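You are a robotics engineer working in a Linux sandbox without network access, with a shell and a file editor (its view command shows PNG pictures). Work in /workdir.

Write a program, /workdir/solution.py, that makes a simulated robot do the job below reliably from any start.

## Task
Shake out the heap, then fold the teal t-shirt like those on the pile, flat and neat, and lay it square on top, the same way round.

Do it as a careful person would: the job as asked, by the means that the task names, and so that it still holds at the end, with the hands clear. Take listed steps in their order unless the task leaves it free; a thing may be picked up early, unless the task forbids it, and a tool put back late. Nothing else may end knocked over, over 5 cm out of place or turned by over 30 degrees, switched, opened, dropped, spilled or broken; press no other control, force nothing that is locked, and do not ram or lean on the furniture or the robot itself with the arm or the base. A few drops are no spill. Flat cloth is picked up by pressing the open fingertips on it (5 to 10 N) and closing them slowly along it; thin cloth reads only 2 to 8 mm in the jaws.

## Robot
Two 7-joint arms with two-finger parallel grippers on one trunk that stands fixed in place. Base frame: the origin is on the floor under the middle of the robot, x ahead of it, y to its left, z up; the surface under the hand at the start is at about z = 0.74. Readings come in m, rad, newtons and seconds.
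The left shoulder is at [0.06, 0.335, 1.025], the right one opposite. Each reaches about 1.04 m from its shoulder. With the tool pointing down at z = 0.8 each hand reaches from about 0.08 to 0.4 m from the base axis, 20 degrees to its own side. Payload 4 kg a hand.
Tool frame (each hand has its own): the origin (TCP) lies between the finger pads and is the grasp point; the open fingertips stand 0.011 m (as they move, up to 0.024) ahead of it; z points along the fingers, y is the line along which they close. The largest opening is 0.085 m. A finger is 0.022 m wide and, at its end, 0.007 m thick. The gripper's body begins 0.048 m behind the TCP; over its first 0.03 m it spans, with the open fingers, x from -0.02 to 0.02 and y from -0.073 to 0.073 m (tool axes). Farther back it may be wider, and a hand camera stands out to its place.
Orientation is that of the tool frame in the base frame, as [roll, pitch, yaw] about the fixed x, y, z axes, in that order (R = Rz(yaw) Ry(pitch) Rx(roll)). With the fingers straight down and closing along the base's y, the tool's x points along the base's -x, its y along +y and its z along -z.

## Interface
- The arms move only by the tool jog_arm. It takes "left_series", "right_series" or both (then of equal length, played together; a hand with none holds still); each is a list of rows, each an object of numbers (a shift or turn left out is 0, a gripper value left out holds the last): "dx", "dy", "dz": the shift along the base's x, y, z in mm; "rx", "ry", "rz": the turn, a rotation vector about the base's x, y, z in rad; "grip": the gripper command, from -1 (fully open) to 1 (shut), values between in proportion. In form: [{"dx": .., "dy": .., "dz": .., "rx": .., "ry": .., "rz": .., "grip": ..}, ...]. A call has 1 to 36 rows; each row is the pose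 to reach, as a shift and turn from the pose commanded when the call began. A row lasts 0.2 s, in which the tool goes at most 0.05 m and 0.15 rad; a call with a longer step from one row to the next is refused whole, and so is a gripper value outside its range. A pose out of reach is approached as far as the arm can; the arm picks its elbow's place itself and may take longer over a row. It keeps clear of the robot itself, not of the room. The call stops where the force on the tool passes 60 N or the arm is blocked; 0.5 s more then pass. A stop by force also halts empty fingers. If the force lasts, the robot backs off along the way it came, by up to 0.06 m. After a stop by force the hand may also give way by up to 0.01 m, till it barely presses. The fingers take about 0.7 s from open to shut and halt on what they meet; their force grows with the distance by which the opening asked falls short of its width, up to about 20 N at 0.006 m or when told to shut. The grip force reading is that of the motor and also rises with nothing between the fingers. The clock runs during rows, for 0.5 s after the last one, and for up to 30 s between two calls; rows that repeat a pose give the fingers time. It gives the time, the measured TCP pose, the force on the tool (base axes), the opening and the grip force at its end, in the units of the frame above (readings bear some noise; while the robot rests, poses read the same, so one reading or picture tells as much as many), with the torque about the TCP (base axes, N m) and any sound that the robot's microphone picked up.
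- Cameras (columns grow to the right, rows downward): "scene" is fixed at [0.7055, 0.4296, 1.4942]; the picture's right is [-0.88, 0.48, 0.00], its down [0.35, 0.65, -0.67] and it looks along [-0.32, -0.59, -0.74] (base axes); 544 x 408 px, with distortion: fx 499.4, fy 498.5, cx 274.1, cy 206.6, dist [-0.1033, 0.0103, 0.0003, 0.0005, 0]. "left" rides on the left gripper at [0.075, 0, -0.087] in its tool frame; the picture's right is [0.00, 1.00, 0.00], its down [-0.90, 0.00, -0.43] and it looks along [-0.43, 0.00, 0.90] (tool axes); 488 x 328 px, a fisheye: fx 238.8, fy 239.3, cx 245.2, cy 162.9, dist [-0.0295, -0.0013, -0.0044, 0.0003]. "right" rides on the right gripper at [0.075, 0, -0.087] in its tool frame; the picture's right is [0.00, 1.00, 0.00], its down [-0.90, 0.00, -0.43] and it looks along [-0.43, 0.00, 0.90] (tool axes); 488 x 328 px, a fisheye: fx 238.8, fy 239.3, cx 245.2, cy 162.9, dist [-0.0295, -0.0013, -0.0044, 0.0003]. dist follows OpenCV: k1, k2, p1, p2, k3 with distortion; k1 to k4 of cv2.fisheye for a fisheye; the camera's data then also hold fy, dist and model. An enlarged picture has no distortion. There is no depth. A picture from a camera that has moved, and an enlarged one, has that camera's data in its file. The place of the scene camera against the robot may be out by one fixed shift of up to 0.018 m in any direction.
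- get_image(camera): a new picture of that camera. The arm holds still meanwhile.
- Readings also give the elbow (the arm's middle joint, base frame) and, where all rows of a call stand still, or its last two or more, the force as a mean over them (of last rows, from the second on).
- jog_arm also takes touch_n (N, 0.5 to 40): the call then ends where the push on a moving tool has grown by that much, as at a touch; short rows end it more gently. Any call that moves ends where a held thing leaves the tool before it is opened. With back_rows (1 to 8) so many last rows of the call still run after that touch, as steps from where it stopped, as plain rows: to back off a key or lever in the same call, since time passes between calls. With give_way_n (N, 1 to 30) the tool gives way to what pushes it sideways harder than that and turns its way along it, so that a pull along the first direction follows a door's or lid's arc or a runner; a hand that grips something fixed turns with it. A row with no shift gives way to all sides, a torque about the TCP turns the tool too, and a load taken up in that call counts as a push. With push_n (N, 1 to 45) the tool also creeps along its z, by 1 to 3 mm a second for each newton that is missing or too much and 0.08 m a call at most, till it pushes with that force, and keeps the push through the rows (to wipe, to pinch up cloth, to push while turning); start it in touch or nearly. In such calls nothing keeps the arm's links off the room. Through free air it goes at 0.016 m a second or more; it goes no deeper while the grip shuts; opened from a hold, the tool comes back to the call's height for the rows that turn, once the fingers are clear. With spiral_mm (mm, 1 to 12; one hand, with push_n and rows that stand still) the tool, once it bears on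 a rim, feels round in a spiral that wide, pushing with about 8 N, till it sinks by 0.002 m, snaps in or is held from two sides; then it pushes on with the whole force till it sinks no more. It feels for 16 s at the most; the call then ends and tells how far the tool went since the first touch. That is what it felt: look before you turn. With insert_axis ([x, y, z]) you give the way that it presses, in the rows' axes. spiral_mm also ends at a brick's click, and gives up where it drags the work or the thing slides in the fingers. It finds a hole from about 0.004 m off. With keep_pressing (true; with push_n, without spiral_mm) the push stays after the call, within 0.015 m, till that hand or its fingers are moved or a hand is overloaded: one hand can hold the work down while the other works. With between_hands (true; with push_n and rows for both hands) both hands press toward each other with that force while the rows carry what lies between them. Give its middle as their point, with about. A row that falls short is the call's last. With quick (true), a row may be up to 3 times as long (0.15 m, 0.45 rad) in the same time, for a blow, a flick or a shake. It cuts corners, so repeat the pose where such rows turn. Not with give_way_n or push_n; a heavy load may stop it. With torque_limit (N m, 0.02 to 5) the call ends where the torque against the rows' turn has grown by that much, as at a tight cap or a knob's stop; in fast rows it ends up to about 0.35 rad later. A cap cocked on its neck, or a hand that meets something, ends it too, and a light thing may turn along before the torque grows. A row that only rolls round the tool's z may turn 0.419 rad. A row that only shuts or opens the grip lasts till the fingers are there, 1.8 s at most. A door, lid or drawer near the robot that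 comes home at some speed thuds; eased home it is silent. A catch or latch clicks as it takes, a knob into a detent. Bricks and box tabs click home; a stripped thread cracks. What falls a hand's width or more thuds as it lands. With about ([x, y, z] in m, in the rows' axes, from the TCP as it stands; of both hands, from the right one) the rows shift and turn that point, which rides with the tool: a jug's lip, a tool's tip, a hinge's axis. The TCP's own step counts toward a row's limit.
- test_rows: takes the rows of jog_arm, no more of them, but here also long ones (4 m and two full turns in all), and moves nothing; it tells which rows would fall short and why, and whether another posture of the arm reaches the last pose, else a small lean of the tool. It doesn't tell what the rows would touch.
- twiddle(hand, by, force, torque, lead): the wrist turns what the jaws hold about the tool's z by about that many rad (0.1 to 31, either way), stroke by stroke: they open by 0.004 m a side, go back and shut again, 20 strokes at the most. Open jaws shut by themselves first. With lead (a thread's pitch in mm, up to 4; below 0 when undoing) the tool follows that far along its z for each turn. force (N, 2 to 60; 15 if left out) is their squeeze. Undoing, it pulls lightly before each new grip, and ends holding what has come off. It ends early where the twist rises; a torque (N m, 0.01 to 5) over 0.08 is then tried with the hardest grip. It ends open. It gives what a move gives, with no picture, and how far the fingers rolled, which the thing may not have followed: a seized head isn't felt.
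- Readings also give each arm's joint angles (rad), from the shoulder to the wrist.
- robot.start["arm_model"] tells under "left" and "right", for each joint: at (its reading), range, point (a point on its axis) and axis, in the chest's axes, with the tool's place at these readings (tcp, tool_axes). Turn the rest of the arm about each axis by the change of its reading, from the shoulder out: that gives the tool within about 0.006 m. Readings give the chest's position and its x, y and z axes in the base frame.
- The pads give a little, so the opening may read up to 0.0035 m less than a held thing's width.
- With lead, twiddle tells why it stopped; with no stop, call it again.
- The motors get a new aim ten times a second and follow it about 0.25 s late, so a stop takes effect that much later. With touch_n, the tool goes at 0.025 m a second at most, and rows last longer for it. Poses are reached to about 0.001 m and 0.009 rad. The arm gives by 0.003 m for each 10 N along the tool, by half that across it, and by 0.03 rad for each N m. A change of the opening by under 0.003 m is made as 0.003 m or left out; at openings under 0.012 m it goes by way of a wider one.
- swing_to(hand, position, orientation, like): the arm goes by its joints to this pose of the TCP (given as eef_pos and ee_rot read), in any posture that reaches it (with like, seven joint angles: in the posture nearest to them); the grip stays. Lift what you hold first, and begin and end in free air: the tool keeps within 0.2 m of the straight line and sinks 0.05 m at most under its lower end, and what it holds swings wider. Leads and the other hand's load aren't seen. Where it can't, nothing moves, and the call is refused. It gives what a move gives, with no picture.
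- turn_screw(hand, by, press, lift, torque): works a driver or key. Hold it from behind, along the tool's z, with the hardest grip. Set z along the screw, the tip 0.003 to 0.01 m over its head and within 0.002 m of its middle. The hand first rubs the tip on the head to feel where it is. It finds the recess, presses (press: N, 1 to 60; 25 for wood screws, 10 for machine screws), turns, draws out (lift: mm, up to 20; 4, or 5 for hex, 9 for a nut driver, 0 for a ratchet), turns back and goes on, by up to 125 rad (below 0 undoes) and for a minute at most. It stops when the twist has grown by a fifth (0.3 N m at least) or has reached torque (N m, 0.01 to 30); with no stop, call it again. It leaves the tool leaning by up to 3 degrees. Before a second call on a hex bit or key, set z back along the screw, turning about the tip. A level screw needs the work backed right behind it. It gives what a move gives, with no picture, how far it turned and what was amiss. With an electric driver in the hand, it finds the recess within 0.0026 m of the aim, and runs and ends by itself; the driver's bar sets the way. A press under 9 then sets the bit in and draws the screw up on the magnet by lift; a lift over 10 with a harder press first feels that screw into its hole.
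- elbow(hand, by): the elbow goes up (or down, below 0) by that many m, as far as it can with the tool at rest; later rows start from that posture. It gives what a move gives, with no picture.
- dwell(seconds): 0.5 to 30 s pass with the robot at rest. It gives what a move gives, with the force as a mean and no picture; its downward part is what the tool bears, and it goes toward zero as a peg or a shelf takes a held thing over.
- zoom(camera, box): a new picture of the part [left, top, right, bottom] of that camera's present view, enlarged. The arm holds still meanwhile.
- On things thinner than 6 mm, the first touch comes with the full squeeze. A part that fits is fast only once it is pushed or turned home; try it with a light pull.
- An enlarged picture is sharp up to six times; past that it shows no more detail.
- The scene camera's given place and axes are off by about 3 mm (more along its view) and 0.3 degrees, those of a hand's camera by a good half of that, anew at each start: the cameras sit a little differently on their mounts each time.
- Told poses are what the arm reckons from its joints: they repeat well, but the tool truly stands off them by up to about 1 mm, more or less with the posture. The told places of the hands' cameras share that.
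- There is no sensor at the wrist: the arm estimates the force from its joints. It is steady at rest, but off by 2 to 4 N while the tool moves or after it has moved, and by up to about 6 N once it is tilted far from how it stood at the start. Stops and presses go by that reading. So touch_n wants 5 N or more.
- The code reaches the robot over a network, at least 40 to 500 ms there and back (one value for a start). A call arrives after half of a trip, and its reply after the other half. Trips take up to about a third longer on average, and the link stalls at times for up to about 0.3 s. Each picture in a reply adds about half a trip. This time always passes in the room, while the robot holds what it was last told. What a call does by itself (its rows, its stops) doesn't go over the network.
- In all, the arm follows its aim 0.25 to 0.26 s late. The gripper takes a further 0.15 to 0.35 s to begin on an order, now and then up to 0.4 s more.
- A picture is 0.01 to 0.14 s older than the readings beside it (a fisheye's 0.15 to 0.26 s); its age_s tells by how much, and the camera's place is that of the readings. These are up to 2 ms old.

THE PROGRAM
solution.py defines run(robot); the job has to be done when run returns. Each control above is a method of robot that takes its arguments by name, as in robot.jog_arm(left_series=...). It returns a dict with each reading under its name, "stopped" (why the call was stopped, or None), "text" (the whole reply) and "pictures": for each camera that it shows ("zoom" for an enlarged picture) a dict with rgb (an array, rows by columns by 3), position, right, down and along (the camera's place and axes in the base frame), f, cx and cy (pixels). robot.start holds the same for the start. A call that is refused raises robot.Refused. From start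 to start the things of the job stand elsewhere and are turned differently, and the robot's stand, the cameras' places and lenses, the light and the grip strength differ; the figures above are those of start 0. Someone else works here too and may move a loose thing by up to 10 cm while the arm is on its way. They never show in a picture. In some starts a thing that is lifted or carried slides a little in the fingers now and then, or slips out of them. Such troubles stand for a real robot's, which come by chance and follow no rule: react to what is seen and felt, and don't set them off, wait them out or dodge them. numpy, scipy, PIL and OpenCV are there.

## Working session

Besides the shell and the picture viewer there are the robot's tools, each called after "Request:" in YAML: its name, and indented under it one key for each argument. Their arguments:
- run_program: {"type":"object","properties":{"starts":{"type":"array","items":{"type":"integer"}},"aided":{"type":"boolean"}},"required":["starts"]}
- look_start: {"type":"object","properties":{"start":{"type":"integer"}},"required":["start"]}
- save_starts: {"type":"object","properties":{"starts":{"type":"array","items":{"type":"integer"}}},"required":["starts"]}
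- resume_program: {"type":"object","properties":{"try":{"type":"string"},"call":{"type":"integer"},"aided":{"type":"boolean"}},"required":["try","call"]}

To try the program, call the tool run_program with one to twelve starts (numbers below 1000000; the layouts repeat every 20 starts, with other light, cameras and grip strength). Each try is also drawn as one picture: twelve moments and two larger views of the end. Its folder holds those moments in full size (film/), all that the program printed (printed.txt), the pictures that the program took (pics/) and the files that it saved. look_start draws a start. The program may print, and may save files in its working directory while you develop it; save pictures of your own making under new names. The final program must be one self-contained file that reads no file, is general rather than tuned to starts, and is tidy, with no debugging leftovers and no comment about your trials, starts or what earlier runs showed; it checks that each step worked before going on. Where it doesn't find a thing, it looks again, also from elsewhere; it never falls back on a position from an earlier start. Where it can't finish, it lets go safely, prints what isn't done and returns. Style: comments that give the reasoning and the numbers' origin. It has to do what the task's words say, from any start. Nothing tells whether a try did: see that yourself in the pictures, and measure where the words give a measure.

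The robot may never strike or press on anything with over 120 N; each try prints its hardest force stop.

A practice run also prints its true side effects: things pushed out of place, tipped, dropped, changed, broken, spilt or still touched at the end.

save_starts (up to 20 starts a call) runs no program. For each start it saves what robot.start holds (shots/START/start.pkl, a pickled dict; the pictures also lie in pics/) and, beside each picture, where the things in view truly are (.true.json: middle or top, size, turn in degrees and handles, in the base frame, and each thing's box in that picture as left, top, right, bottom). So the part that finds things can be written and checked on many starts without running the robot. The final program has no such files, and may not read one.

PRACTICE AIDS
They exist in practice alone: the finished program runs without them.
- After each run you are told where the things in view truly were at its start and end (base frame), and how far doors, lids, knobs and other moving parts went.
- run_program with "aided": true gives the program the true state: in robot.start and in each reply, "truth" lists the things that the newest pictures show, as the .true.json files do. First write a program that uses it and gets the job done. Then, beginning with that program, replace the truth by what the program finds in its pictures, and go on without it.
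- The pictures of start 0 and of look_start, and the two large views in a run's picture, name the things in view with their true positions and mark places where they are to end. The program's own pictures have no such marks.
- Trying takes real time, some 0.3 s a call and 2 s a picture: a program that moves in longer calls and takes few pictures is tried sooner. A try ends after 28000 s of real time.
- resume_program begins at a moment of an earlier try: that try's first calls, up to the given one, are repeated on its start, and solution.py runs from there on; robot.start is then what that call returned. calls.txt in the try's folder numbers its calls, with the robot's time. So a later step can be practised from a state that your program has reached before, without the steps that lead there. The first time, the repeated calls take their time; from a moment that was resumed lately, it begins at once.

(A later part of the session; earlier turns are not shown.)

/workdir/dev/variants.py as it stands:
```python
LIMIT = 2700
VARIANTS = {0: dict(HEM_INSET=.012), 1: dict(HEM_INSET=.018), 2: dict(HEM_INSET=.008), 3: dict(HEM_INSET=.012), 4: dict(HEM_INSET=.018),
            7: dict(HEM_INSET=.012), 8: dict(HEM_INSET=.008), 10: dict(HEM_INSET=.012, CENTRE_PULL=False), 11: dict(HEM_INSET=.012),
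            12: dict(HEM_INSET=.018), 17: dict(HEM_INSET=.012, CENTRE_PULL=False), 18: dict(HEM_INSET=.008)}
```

View /workdir/pics/t.png

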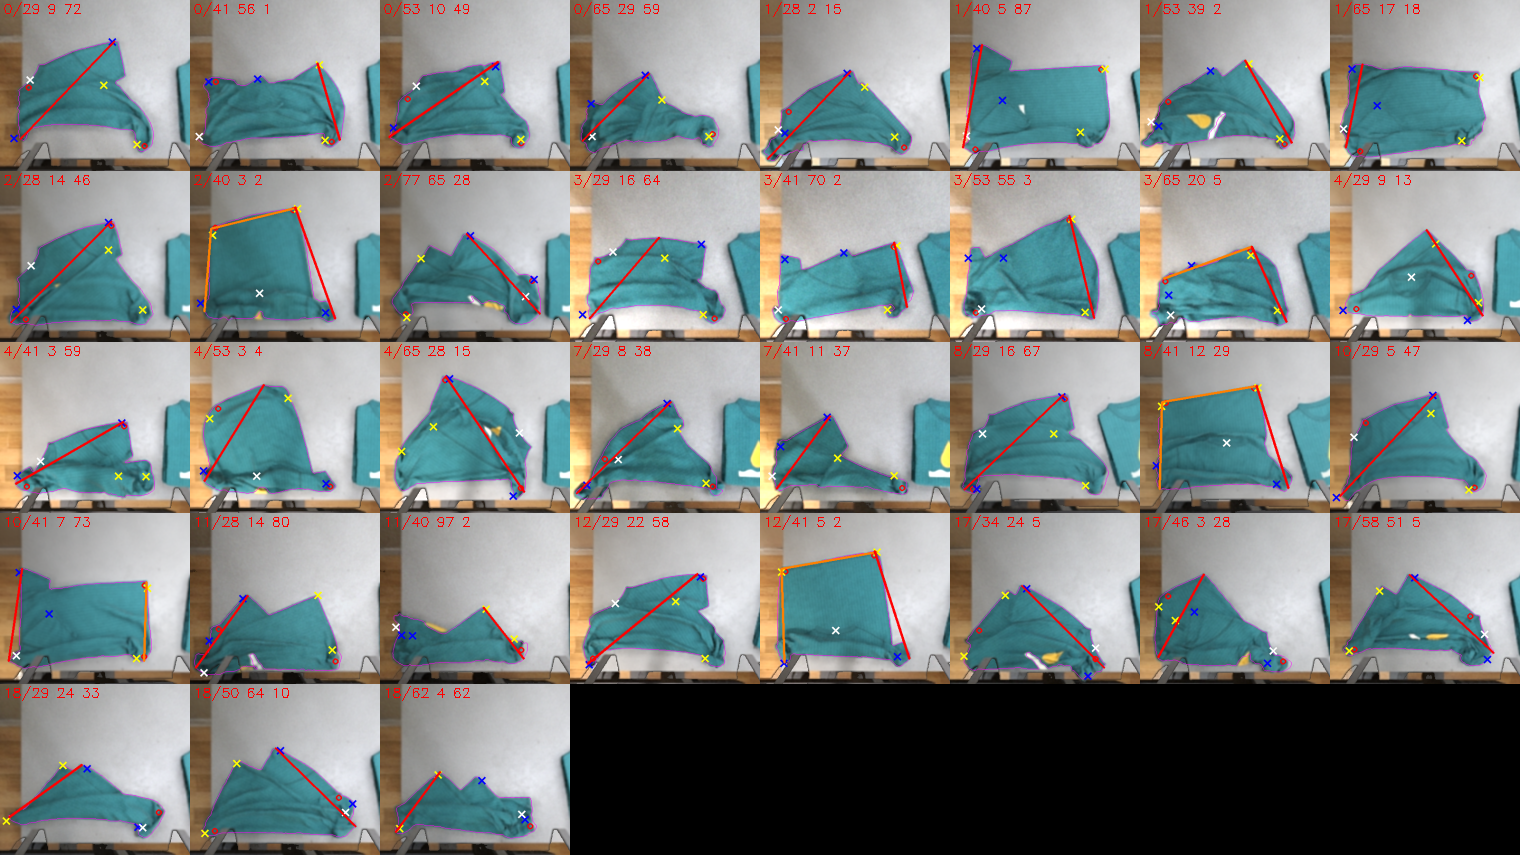

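```bash
cd /workdir; ls; cat dev/mk.sh; cat dev/m1.py
```

```text
dev
geo.py
pics
runs
shots
solution.py
start0
cd /workdir; cat dev/m1.py dev/m2.py dev/m3.py > dev/clean.py; cat dev/clean.py dev/hooks.py dev/variants.py > solution.py
import cv2
import numpy as np
from scipy import ndimage as ndi
from scipy.spatial.transform import Rotation as Rot

HANDS = L, R = 'left', 'right'
SIDE = {L: 1, R: -1}
OTHER = {L: R, R: L}
SHOULDER = {h: np.array([.06, .335 * SIDE[h], 1.025]) for h in HANDS}
UPPER_ARM, FOREARM = .421, .314
TIP = .023
HAND = .3095 + TIP
TABLE = .739
PILE_TOP = TABLE + .04
LEFT_LIMIT = .175
MID = -.065

NEAR, COLLAR, HALF = -.115, .23, .135
BODY = .2275

rad = np.radians


class Miss(Exception):
    """A step did not do what it should."""


def unit(degrees):
    return np.array([np.cos(rad(degrees)), np.sin(rad(degrees))])


def bearing(d):
    return np.degrees(np.arctan2(d[1], d[0]))


def across(d):
    return np.array([-d[1], d[0]])


def length(v):
    return np.linalg.norm(v, axis=-1)


def norm(v):
    return v / length(v)


def wrap(degrees):
    return (degrees + 180) % 360 - 180


class Frame:
    def __init__(self, drop, up):
        self.drop, self.up, self.left, self.yaw = drop, up, across(up), bearing(up)

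    def at(self, a, b):
        return self.drop + np.multiply.outer(a, self.up) + np.multiply.outer(b, self.left)

    def local(self, xy):
        return (xy - self.drop) @ self.up, (xy - self.drop) @ self.left

    def shifted(self, a, b):
        return Frame(self.at(a, b), self.up)


# ---------------------------------------------------------------- seeing

RES = .002
GRID = np.stack(np.meshgrid(np.arange(1.1, .1, -RES), np.arange(.36, -1., -RES), indexing='ij'), -1)


def to_pixel(xy):
    return ((GRID[0, 0] - xy) / RES)[..., ::-1]


def project(cam, points):
    d = points - np.asarray(cam['position'])
    x, y, z = (d @ np.asarray(cam[k]) for k in ('right', 'down', 'along'))
    r = np.hypot(x, y) + 1e-12
    angle = np.arctan2(r, z)
    if cam.get('model') == 'fisheye':
        scale = angle * np.polyval([*cam['dist'][::-1], 1], angle ** 2) / r
    else:
        scale = 1 / np.maximum(z, 1e-6)
    uv = np.stack([cam['f'] * x * scale + cam['cx'], cam.get('fy', cam['f']) * y * scale + cam['cy']], -1)
    return np.where(angle[..., None] < 1.25, uv, -1e3).astype(np.float32)


def tealness(im):
    return (np.minimum(im[..., 1], im[..., 2]) - im[..., 0]) / (im.sum(-1) + 15)


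def top_view(cam, z):
    uv = project(cam, np.dstack([GRID, np.full(GRID.shape[:2], z)]))
    im = cv2.GaussianBlur(cv2.remap(cam['rgb'], uv[..., 0], uv[..., 1], cv2.INTER_LINEAR).astype(np.float32), (0, 0), .8)
    table = im[(abs(GRID[..., 0] - .62) < .38) & (GRID[..., 1] < LEFT_LIMIT) & (im.sum(-1) > 120)]
    table = table[tealness(table) < .04]
    return im * (170 / np.median(table, axis=0)).astype(np.float32) if len(table) else im


def read(im, xy):
    return ndi.map_coordinates(im.astype(np.float32), np.moveaxis(to_pixel(xy)[..., ::-1], -1, 0), order=1)


def fill(polygon):
    m = np.zeros(GRID.shape[:2], np.uint8)
    return cv2.fillPoly(m, [np.round(to_pixel(polygon) * 8).astype(np.int32)], 1, shift=3) > 0


def area(m):
    return m.sum() * RES ** 2


def blobs(m, least):
    labels, _ = ndi.label(m)
    size = np.bincount(labels.ravel())[1:] * RES ** 2
    return [labels == i + 1 for i in np.argsort(-size) if size[i] >= least]


def find_drops(im):
    teal = tealness(im)
    yellow = (im[..., 1] - im[..., 2]) / (im.sum(-1) + 15)
    found = []
    for m in blobs((yellow > .055) & (teal < .01), .0004):
        if area(m) < .008:
            ring = ndi.binary_dilation(m, iterations=6) & ~ndi.binary_dilation(m, iterations=3)
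            if (teal[ring] > .05).mean() > .7:
                found.append((m, ring))
    return found


def find_prints(im):
    teal = tealness(im)
    found = []
    for m, ring in find_drops(im):
        drop = GRID[m].mean(0)
        pale = np.clip(im[..., 0] / np.median(im[ring][:, 0]) - 1.1, 0, 1) * np.clip(1 - teal / np.median(teal[ring]), 0, 1)
        frames = [Frame(drop, unit(a)) for a in range(0, 360, 3)]
        b = np.linspace(-.065, .065, 14)
        lines = read(pale, np.array([[f.at(a, b) for a in (-.069, -.042, -.098)] for f in frames])).mean(-1)
        score = lines @ [1, -.5, -.5]
        if score.max() < .4 or area(m) < .002:
            continue
        frame = frames[np.argmax(score)]
        for _ in range(2):
            a, b = frame.local(GRID)
            band = GRID[(pale > .4) & (abs(a + .069) < .025) & (abs(b) < .095)]
            up = np.linalg.eigh(np.cov(band.T))[1][:, 0]
            frame = Frame(drop, up * np.sign(up @ frame.up))
        found.append(frame)
    return found


def rectangle(frame, margin):
    return frame.at(np.array([COLLAR + margin, NEAR - margin]).repeat(2), (HALF + margin) * np.array([1, -1, -1, 1]))


def cloth_mask(cams, pile, heaped=False):
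    z = TABLE + .004
    score, seen = [], []
    for cam in cams:
        im = top_view(cam, z)
        teal = tealness(im)
        dark = (im.sum(-1) < 150) & (teal < .04)
        dark = ndi.binary_dilation(ndi.binary_opening(dark, iterations=3), iterations=5)
        eye, corners = np.asarray(cam['position']), rectangle(pile, .022)
        shade = eye[:2] + (corners - eye[:2]) * (eye[2] - z) / (eye[2] - PILE_TOP)
        seen.append(~dark & ~fill(cv2.convexHull(np.r_[corners, shade].astype(np.float32))[:, 0]))
        level = np.median(teal[teal > .06]) if (teal > .06).any() else .2
        score.append(np.clip(teal / level, 0, 1))
    score, seen = np.array(score), np.array(seen)
    if heaped:
        cloth = np.where(seen, score, 1).min(0) * seen.any(0)
    else:
        cloth = (score * seen).sum(0) / np.maximum(seen.sum(0), 1)
    found = blobs(ndi.binary_opening(cloth > .38), .003)
    return ndi.binary_fill_holes(found[0]) if found else None


STEP = .003


def outline(m):
    contour = max(cv2.findContours(m.astype(np.uint8), cv2.RETR_EXTERNAL, cv2.CHAIN_APPROX_NONE)[0], key=len)[:, 0]
    c = ndi.gaussian_filter1d(GRID[contour[:, 1], contour[:, 0]], 1.2, axis=0, mode='wrap')
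    if np.sum(c[:, 0] * np.roll(c[:, 1], -1) - c[:, 1] * np.roll(c[:, 0], -1)) < 0:
        c = c[::-1]
    c = np.r_[c, c[:1]]
    way = np.r_[0, np.cumsum(length(np.diff(c, axis=0)))]
    return np.stack([np.interp(np.arange(0, way[-1], STEP), way, x) for x in c.T], -1)


def edge(m, start, direction, most=.5):
    steps = np.arange(0, most, .001)
    inside = read(m, np.asarray(start)[..., None, :] + steps[:, None] * direction) > .5
    return (inside * steps).max(-1)


def find_hems(m):
    c = outline(m)
    n = len(c)
    ahead, behind = np.roll(c, -20, 0) - c, c - np.roll(c, 20, 0)
    turn = wrap(bearing(ahead.T) - bearing(behind.T))
    corners = np.flatnonzero((turn > 45) & (turn == ndi.maximum_filter1d(turn, 31, mode='wrap')))
    found = []
    for i in corners:
        for j in corners:
            width = length(c[j] - c[i])
            if not .33 < width < .5:
                continue
            along = norm(c[j] - c[i])
            inward = across(along)
            bow = abs((c[(i + np.arange((j - i) % n)) % n] - c[i]) @ inward).max()
            angles = np.array([wrap(bearing(c[i - 70] - c[i]) - bearing(along)),
                               wrap(bearing(-along) - bearing(c[(j + 70) % n] - c[j]))])
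            body = c[i] + np.linspace(.06, width - .06, 9)[:, None, None] * along + np.linspace(.04, .24, 6)[:, None] * inward
            if bow < .035 and abs(angles - 92).max() < 28 and read(m, body).mean() > .9:
                found.append((abs(width - .45) / 4 + bow + abs(angles - 90).mean() / 1500, c[i], c[j]))
    return found


def corner_spot(m, corner, out, side, inset):
    near = GRID[m & (length(GRID - corner) < .12)]
    good = near[(near[:, 1] < LEFT_LIMIT) & (read(m, near + inset * out) > .5) & (read(m, near + .018 * side) > .5)
                & (read(m, near + .7 * (inset * out + .018 * side)) > .5)]
    if not len(good):
        raise Miss('a corner of the hem is out of reach')
    return good[np.argmax(good @ (1.5 * out + side))]


def tip_spot(m, tip, depth=.02):
    cloth = GRID[m]
    inward = norm(cloth[length(cloth - tip) < .045].mean(0) - tip)
    return tip + depth * inward, inward


def collar_frame(m, frame):
    b = np.arange(-.15, .151, .005)

    def lopsided(f):
        top = edge(m, f.at(.1, b), f.up, .2)
        return np.minimum(abs(top - top[::-1]), .015).mean()

    return min((Frame(frame.drop, unit(frame.yaw + a)) for a in np.arange(-6, 6.1, .5)), key=lopsided)
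```

```bash
cd /workdir; cat dev/m2.py; cat dev/hooks.py; cat dev/variants.py
```

```text
# ---------------------------------------------------------------- moving

def tool(head, tilt, roll=0.):
    angles = np.stack(np.broadcast_arrays(roll, -tilt, head), -1)
    return Rot.from_euler('zyz', angles, degrees=True) * Rot.from_matrix(np.diag([1., -1, -1]))


def fingers(rotation):
    return rotation.as_matrix()[:, 2]


def radial(hand, xy):
    return bearing(xy[:2] - SHOULDER[hand][:2])


def wrist(hand, tip, head, tilt):
    t = rad(np.atleast_1d(tilt))
    along = np.c_[np.outer(np.sin(t), unit(head)), -np.cos(t)]
    return tip - HAND * along - SHOULDER[hand], along


def lean(hand, tip, head, tilt, far=.705):
    tilts = np.arange(-50, 125, .5)
    w, along = wrist(hand, tip, head, tilts)
    d = length(w)
    bend = np.arccos((w * along).sum(1) / d) - np.arccos(np.clip((d * d + FOREARM ** 2 - UPPER_ARM ** 2) / (2 * d * FOREARM), -1, 1))
    trouble = np.maximum(d - far, 0) + np.maximum(.28 - d, 0) + .2 * np.maximum(bend - 1.88, 0)
    return tilts[np.argmin(abs(tilts - tilt) + 1e4 * trouble)]


def heading(hand, xy, direction):
    r = radial(hand, xy)
    limit = np.interp(length(xy - SHOULDER[hand][:2]), [.33, .4, .68, .76, .9], [20, 90, 90, 40, 15])
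    return r + np.clip((bearing(direction) - r + 90) % 180 - 90, -limit, limit)


def chain(model, joints):
    turn, shift, axes, points = np.eye(3), np.array([0, 0, 1.025]), [], []
    for axis, point, zero, q in zip(np.array(model['axis']), np.array(model['point']), model['at'], joints):
        axes.append(turn @ axis)
        points.append(turn @ point + shift)
        joint = Rot.from_rotvec(axis * (q - zero)).as_matrix()
        shift, turn = shift + turn @ (point - joint @ point), turn @ joint
    return turn @ model['tcp'] + shift, Rot.from_matrix(turn @ np.array(model['tool_axes']).T), np.array(axes), np.array(points)


def posture(model, hand, tip, rotation, swivel):
    reach = tip - HAND * fingers(rotation) - SHOULDER[hand]
    n, d = norm(reach), min(length(reach), .73)
    up = norm([0, 0, 1] - n * n[2])
    a = (UPPER_ARM ** 2 + d * d - FOREARM ** 2) / (2 * d)
    elbow = SHOULDER[hand] + n * a + np.sqrt(UPPER_ARM ** 2 - a * a) * (unit(swivel) @ [up, np.cross(up, n) * SIDE[hand]])
    q = np.array([-.3, .9, -.8, 1.4, .7, 1.3, -.6])
    for _ in range(60):
        tcp, now, axes, points = chain(model, q)
        error = np.r_[tip - TIP * fingers(rotation) - tcp, .3 * (rotation * now.inv()).as_rotvec(), .4 * (elbow - points[3])]
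        jacobian = np.vstack([np.cross(axes, tcp - points).T, .3 * axes.T,
                              .4 * np.cross(axes, points[3] - points).T * (np.arange(7) < 3)])
        step = np.linalg.solve(jacobian.T @ jacobian + 1e-3 * np.eye(7), jacobian.T @ error)
        q += step * min(1, .15 / (abs(step).max() + 1e-9))
    return (q + np.pi) % (2 * np.pi) - np.pi


def at(xy, z, head=None, tilt=None, roll=None, width=None):
    return dict(tip=np.array([xy[0], xy[1], z], float), head=head, tilt=tilt, roll=roll, width=width)


def pair(x, z, span, tilt, y=MID, turn=0):
    return {h: at([x, y] + SIDE[h] * span / 2 * unit(90 + turn), z, .4 * turn - 20 * SIDE[h], tilt) for h in HANDS}


def jaws(hands, width, rows=1):
    return dict({h: dict(width=width) for h in hands}, rows=rows)


def let_go(hands, width=.025):
    return [jaws(hands, width * k) for k in (.33, .66, 1)]


def pause(rows):
    return dict(rows=rows)


class Arms:
    def __init__(self, robot):
        self.robot, self.last, self.angles, self.held = robot, robot.start, {}, set()

    def tcp(self, hand):
        return np.array(self.last[hand + '_eef_pos'])

    def rotation(self, hand):
        return Rot.from_euler('xyz', self.last[hand + '_ee_rot'])

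    def tip(self, hand):
        return self.tcp(hand) + TIP * fingers(self.rotation(hand))

    def span(self):
        return length(self.tip(L) - self.tip(R))

    def holds(self, hand):
        return .001 < self.last[hand + '_width'] < .02

    def state(self, hand):
        if hand not in self.angles:
            m = self.rotation(hand).as_matrix()
            head = bearing([-m[1, 1], m[0, 1]])
            self.angles[hand] = np.r_[head, bearing([-m[2, 2], m[:2, 2] @ unit(head)]), 0]
        return np.r_[self.tip(hand), self.angles[hand]]

    def up(self, hands, dz):
        return {h: at(self.tip(h), self.tip(h)[2] + dz) for h in hands}

    def plan(self, legs, step, turn):
        now = {h: self.state(h) for leg in legs for h in leg if h in HANDS}
        paths = {h: [] for h in now}
        share = np.linspace(0, 1, 41)[:, None]
        for leg in legs:
            dense, cost = {}, np.zeros(len(share) - 1)
            for h, start in now.items():
                goal, end = leg.get(h, {}), start.copy()
                if 'tip' in goal:
                    end[:3] = goal['tip']
                    if goal['head'] is not None:
                        end[3], end[5] = goal['head'], goal['roll'] or 0
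                    end[4] = lean(h, end[:3], end[3], end[4] if goal['tilt'] is None else goal['tilt'], leg.get('far', .705))
                poses = start + share * (end - start)
                if 'tip' in goal:
                    poses[1:-1, 4] = [lean(h, p[:3], p[3], p[4], leg.get('far', .715)) for p in poses[1:-1]]
                rotations = tool(*poses[:, 3:].T)
                angle = (rotations[1:] * rotations[:-1].inv()).magnitude()
                way = length(np.diff(poses[:, :3], axis=0)) + TIP * angle
                cost = np.max([cost, way / leg.get('step', step), angle / turn], axis=0)
                dense[h], now[h] = poses, end
            spent = np.r_[0, np.cumsum(cost + 1e-6)]
            rows = max(leg.get('rows', 1), int(np.ceil(spent[-1] - 1e-3)))
            for h in now:
                paths[h] += [(np.array([np.interp(spent[-1] * i / rows, spent, x) for x in dense[h].T]), leg.get(h, {}).get('width'))
                             for i in range(1, rows + 1)]
        return paths

    def row(self, hand, pose, width):
        rotation = tool(*pose[3:])
        shift = (pose[:3] - TIP * fingers(rotation) - self.tcp(hand)) * 1000
        turn = (rotation * self.rotation(hand).inv()).as_rotvec()
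        row = dict(zip(('dx', 'dy', 'dz', 'rx', 'ry', 'rz'), map(float, [*shift, *turn])))
        if width is not None:
            row['grip'] = float(np.clip(1 - 2 * width / .085, -1, 1))
        return row

    def go(self, *legs, step=.045, turn=.135, short=.015, **options):
        paths = self.plan(legs, step, turn)
        for first in range(0, len(next(iter(paths.values()))), 36):
            part = {h: path[first:first + 36] for h, path in paths.items()}
            self.last = self.robot.jog_arm(**{h + '_series': [self.row(h, *r) for r in p] for h, p in part.items()}, **options)
            for h, p in part.items():
                self.angles[h] = min((pose for pose, _ in p[::-1]), key=lambda pose: round(
                    (tool(*pose[3:]) * self.rotation(h).inv()).magnitude(), 1) + round(length(pose[:3] - self.tip(h)), 2))[3:]
                if any(width for _, width in p):
                    self.held.discard(h)
            if not all(map(self.holds, self.held)):
                raise Miss('the shirt slipped out of the fingers')
            if self.last['stopped'] and 'touch_n' in options:
                return
            if self.last['stopped'] or max(length(self.tip(h) - p[-1][0][:3]) for h, p in part.items()) > short:
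                raise Miss('a move ended early: %s' % (self.last['stopped'] or 'out of reach'))

    def fast(self, *legs):
        self.go(*legs, step=.09, turn=.28, quick=True)

    def swing(self, hand, goal, swivel=35):
        angles = np.r_[goal['head'], lean(hand, goal['tip'], goal['head'], goal['tilt']), goal['roll'] or 0]
        rotation = tool(*angles)
        if length(self.tip(hand) - goal['tip']) > .005 or (rotation * self.rotation(hand).inv()).magnitude() > .03:
            like = posture(self.robot.start['arm_model'][hand], hand, goal['tip'], rotation, swivel)
            self.last = self.robot.swing_to(hand=hand, position=(goal['tip'] - TIP * fingers(rotation)).tolist(),
                                            orientation=rotation.as_euler('xyz').tolist(), like=like.tolist())
        self.angles[hand] = angles

    def picture(self, camera):
        return self.robot.get_image(camera=camera)['pictures'][camera]

    def pinch(self, spots, width=.03, crossed=False):
        low = {}
        for h, spot in spots.items():
            tilt = lean(h, spot['tip'] + [0, 0, .01], spot['head'], spot['tilt'])
            forward = .011 * np.cos(rad(tilt)) * np.clip(tilt / 20, -1, 1)
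            low[h] = dict(spot, tilt=tilt, tip=spot['tip'] + [*forward * unit(spot['head']), .011 * abs(np.sin(rad(tilt)))])

        def level(dz, opening=None, **more):
            return dict({h: dict(s, tip=s['tip'] + [0, 0, dz], width=opening) for h, s in low.items()}, **more)

        for h in spots:
            self.swing(h, level(.16)[h], 50 if crossed and h == R else 35)
        for sink, opening in (0, width), (.002, width + .015):
            self.fast(level(.09, opening), level(.02, step=.04), *[level(dz - sink) for dz in (.006, .001, 0)],
                      *[level(.0005 * k - sink, opening * (1 - k / 4)) for k in (1, 2, 3, 4)], level(.0025 - sink, rows=2))
            if all(map(self.holds, spots)):
                self.held |= set(spots)
                return
            self.fast(*let_go(spots))
        raise Miss('the fingers got no cloth')

    def stretch(self):
        apart = norm(self.tip(L) - self.tip(R))
        ends = {h: self.tip(h) + .19 * SIDE[h] * apart for h in HANDS}
        self.go({h: at(p, p[2]) for h, p in ends.items()}, step=.005, touch_n=6)
        return self.span()




# ======== practice hooks (not part of the final program)
import time, json, sys
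_T0 = time.time(); _N = [0]; _LOG = open('log.txt', 'w')
def _f(v): return str(np.round(np.asarray(v, float)).astype(int).tolist()).replace(' ', '')
def _log(*a): print(*a, file=_LOG, flush=True)
def _say(*a): print(*a, flush=True); _log(*a)
class _Spy:
    def __init__(s, r): s.r = r; s.start = r.start; s.Refused = r.Refused; s.tee = None; s.last = r.start
    def __getattr__(s, name):
        def call(**k):
            _N[0] += 1; fr = sys._getframe(1); names = []
            while fr and len(names) < 4:
                if fr.f_code.co_name not in ('go', 'fast', '<listcomp>', '<dictcomp>'): names.append(fr.f_code.co_name)
                fr = fr.f_back
            res = getattr(s.r, name)(**k)
            if 'left_eef_pos' in res: s.last = res
            if name in ('jog_arm', 'swing_to'):
                extra = [l[:170] for l in res['text'].split('\n') if l and not l.startswith(('clock', 'left_', 'right_', 'chest', 'truth', 'left joints', 'right joints')) and 'stops so far' not in l]
                _log(_N[0], name[:5], '<'.join(names[:2]), 't=%.0f/%.0f' % (res['clock'], time.time() - _T0), *['%s%s w%.1f F%.0f q%.1f,%.1f' % (h[0], _f(np.array(res[h + '_eef_pos']) * 1e3), res[h + '_width'] * 1e3, res[h + '_contact_force'][2], res[h + '_joint angles'][0], res[h + '_joint angles'][6]) for h in HANDS], extra or '')
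            for t in res.get('truth') or []:
                if 'neck' in t and name == 'get_image': s.tee = t; json.dump(t, open('truth%03d.json' % _N[0], 'w'))
            return res
        return call
_J = [None]; _IM = [None, '']
def _mark(ps):
    if _IM[0] is None: return
    for p in ps: cv2.circle(_IM[0], tuple(np.round(to_pixel(np.asarray(p[:2]))).astype(int).tolist()), 5, (255, 0, 0), 2)
    cv2.imwrite(_IM[1], _IM[0][..., ::-1])
_mask0 = cloth_mask
def cloth_mask(cams, pile, heaped=False):
    m = _mask0(cams, pile, heaped); v = [top_view(c, TABLE + .004) for c in cams]
    im = v[-1] if len(v) == 1 else np.where((v[1].sum(-1) < 150)[..., None] & (tealness(v[1]) < .04)[..., None], v[0], v[1])
    _IM[0] = np.clip(im * 1.15, 0, 255).astype(np.uint8).copy(); _IM[1] = 'look%03d.png' % _N[0]
    if m is not None:
        cv2.polylines(_IM[0], [to_pixel(outline(m)).round().astype(np.int32)], True, (255, 0, 255)); np.savez_compressed('mask%03d.npz' % _N[0], m=m)
    _mark([]); t = _J[0].arms.robot.tee
    if t: _log('   TRUE', _f(np.array(t['own_corners'] + [t['neck']])[:, :2] * 1e3), t['lies_open'])
    return m
_pinch0 = Arms.pinch
def _pinch(s, spots, *a, **k):
    if not _J[0].on_pile: _mark([v['tip'] for v in spots.values()])
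    return _pinch0(s, spots, *a, **k)
Arms.pinch = _pinch
_stretch0 = Arms.stretch
def _stretch(s):
    d = _stretch0(s); _log('  span %.3f' % d); _STORY.append('%.0f' % (d * 1e3)); return d
Arms.stretch = _stretch
_STORY = []
def _note(s, tag, *things): _log('  ', tag, *[_f(np.asarray(t) * (1e3 if np.max(np.abs(t)) < .7 else 1)) for t in things])
Job.note = _note
def _told(name):
    f0 = getattr(Job, name)
    def f(s, *a, **k):
        _STORY.append('%s@%d' % (name, _N[0])); _log('==', name); return f0(s, *a, **k)
    setattr(Job, name, f)
for _n in 'shake_out lay_from_hem change_hands lay_from_tips halve fold_right square_up fold_left recover'.split(): _told(_n)
_fop0 = Job.frame_on_pile
def _fop(s):
    try: return _fop0(s)
    finally:
        cam = s.cams[0]; c = project(cam, np.r_[s.pile.at(.055, 0), PILE_TOP]); x, y = int(c[0]), int(np.clip(c[1], 135, 193))
        z = s.arms.robot.zoom(camera='right', box=[x - 135, y - 135, x + 135, y + 135])['pictures']['zoom']
        A, B = np.meshgrid(np.arange(.295, -.185, -.001), np.arange(.26, -.22, -.001), indexing='ij')
        uv = project(z, np.dstack([s.pile.at(A, B), np.full_like(A, PILE_TOP + .01)])); im = cv2.remap(z['rgb'], uv[..., 0], uv[..., 1], cv2.INTER_LINEAR)
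        im = np.clip(im * (190 / np.median(im[:20].reshape(-1, 3), axis=0)), 0, 255).astype(np.uint8)
        for a in COLLAR, NEAR:
            for b in HALF, -HALF: cv2.drawMarker(im, (int((.26 - b) * 1e3), int((.295 - a) * 1e3)), (255, 0, 0), cv2.MARKER_CROSS, 9)
        cv2.imwrite('pile%03d.png' % _N[0], im[..., ::-1]); t = s.arms.robot.tee
        if t: _log('   TRUE', _f(np.array(s.pile.local(np.array(t['own_corners'] + [t['neck']])[:, :2])).T * 1e3), _f(np.array(s.pile.local(np.array(t['corners'])[:, :2])).T * 1e3), t['top_z'])
Job.frame_on_pile = _fop
_init0 = Job.__init__
def _init(s, r): _J[0] = s; _init0(s, r)
Job.__init__ = _init
_look0 = Job.look
def _look(s, *a, **k):
    if time.time() - _T0 > LIMIT: raise SystemExit
    return _look0(s, *a, **k)
Job.look = _look
_run0 = run
def run(robot):
    layout = int(np.argmin(length(np.array(STARTS) - robot.start['right_eef_pos'])))
    globals().update(VARIANTS.get(layout, {})); _say('variant', layout, VARIANTS.get(layout))
    try: _run0(_Spy(robot))
    except SystemExit: _say('time limit')
    finally: _say(*_STORY, 'calls', _N[0], 'real %.0f' % (time.time() - _T0))
STARTS = [[0.4423, -0.1257, 1.0549], [0.4416, -0.1288, 1.1021], [0.4248, -0.1774, 1.1186], [0.4199, -0.1877, 1.0909], [0.4317, -0.1576, 1.0821], [0.5138, -0.1769, 1.0177], [0.4129, -0.2016, 1.0912], [0.419, -0.1894, 1.0931], [0.4389, -0.1368, 1.1114], [0.5, -0.2135, 1.0236], [0.4272, -0.1698, 1.1198], [0.4429, -0.1241, 1.105], [0.4131, -0.2036, 1.1241], [0.4378, -0.1405, 1.1241], [0.5138, -0.1766, 1.0394], [0.4307, -0.1599, 1.0903], [0.435, -0.1488, 1.056], [0.4918, -0.2295, 1.0596], [0.4267, -0.1717, 1.0757], [0.4951, -0.2259, 1.0338]]
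LIMIT = 2700
VARIANTS = {0: dict(HEM_INSET=.012), 1: dict(HEM_INSET=.018), 2: dict(HEM_INSET=.008), 3: dict(HEM_INSET=.012), 4: dict(HEM_INSET=.018),
            7: dict(HEM_INSET=.012), 8: dict(HEM_INSET=.008), 10: dict(HEM_INSET=.012, CENTRE_PULL=False), 11: dict(HEM_INSET=.012),
            12: dict(HEM_INSET=.018), 17: dict(HEM_INSET=.012, CENTRE_PULL=False), 18: dict(HEM_INSET=.008)}
```

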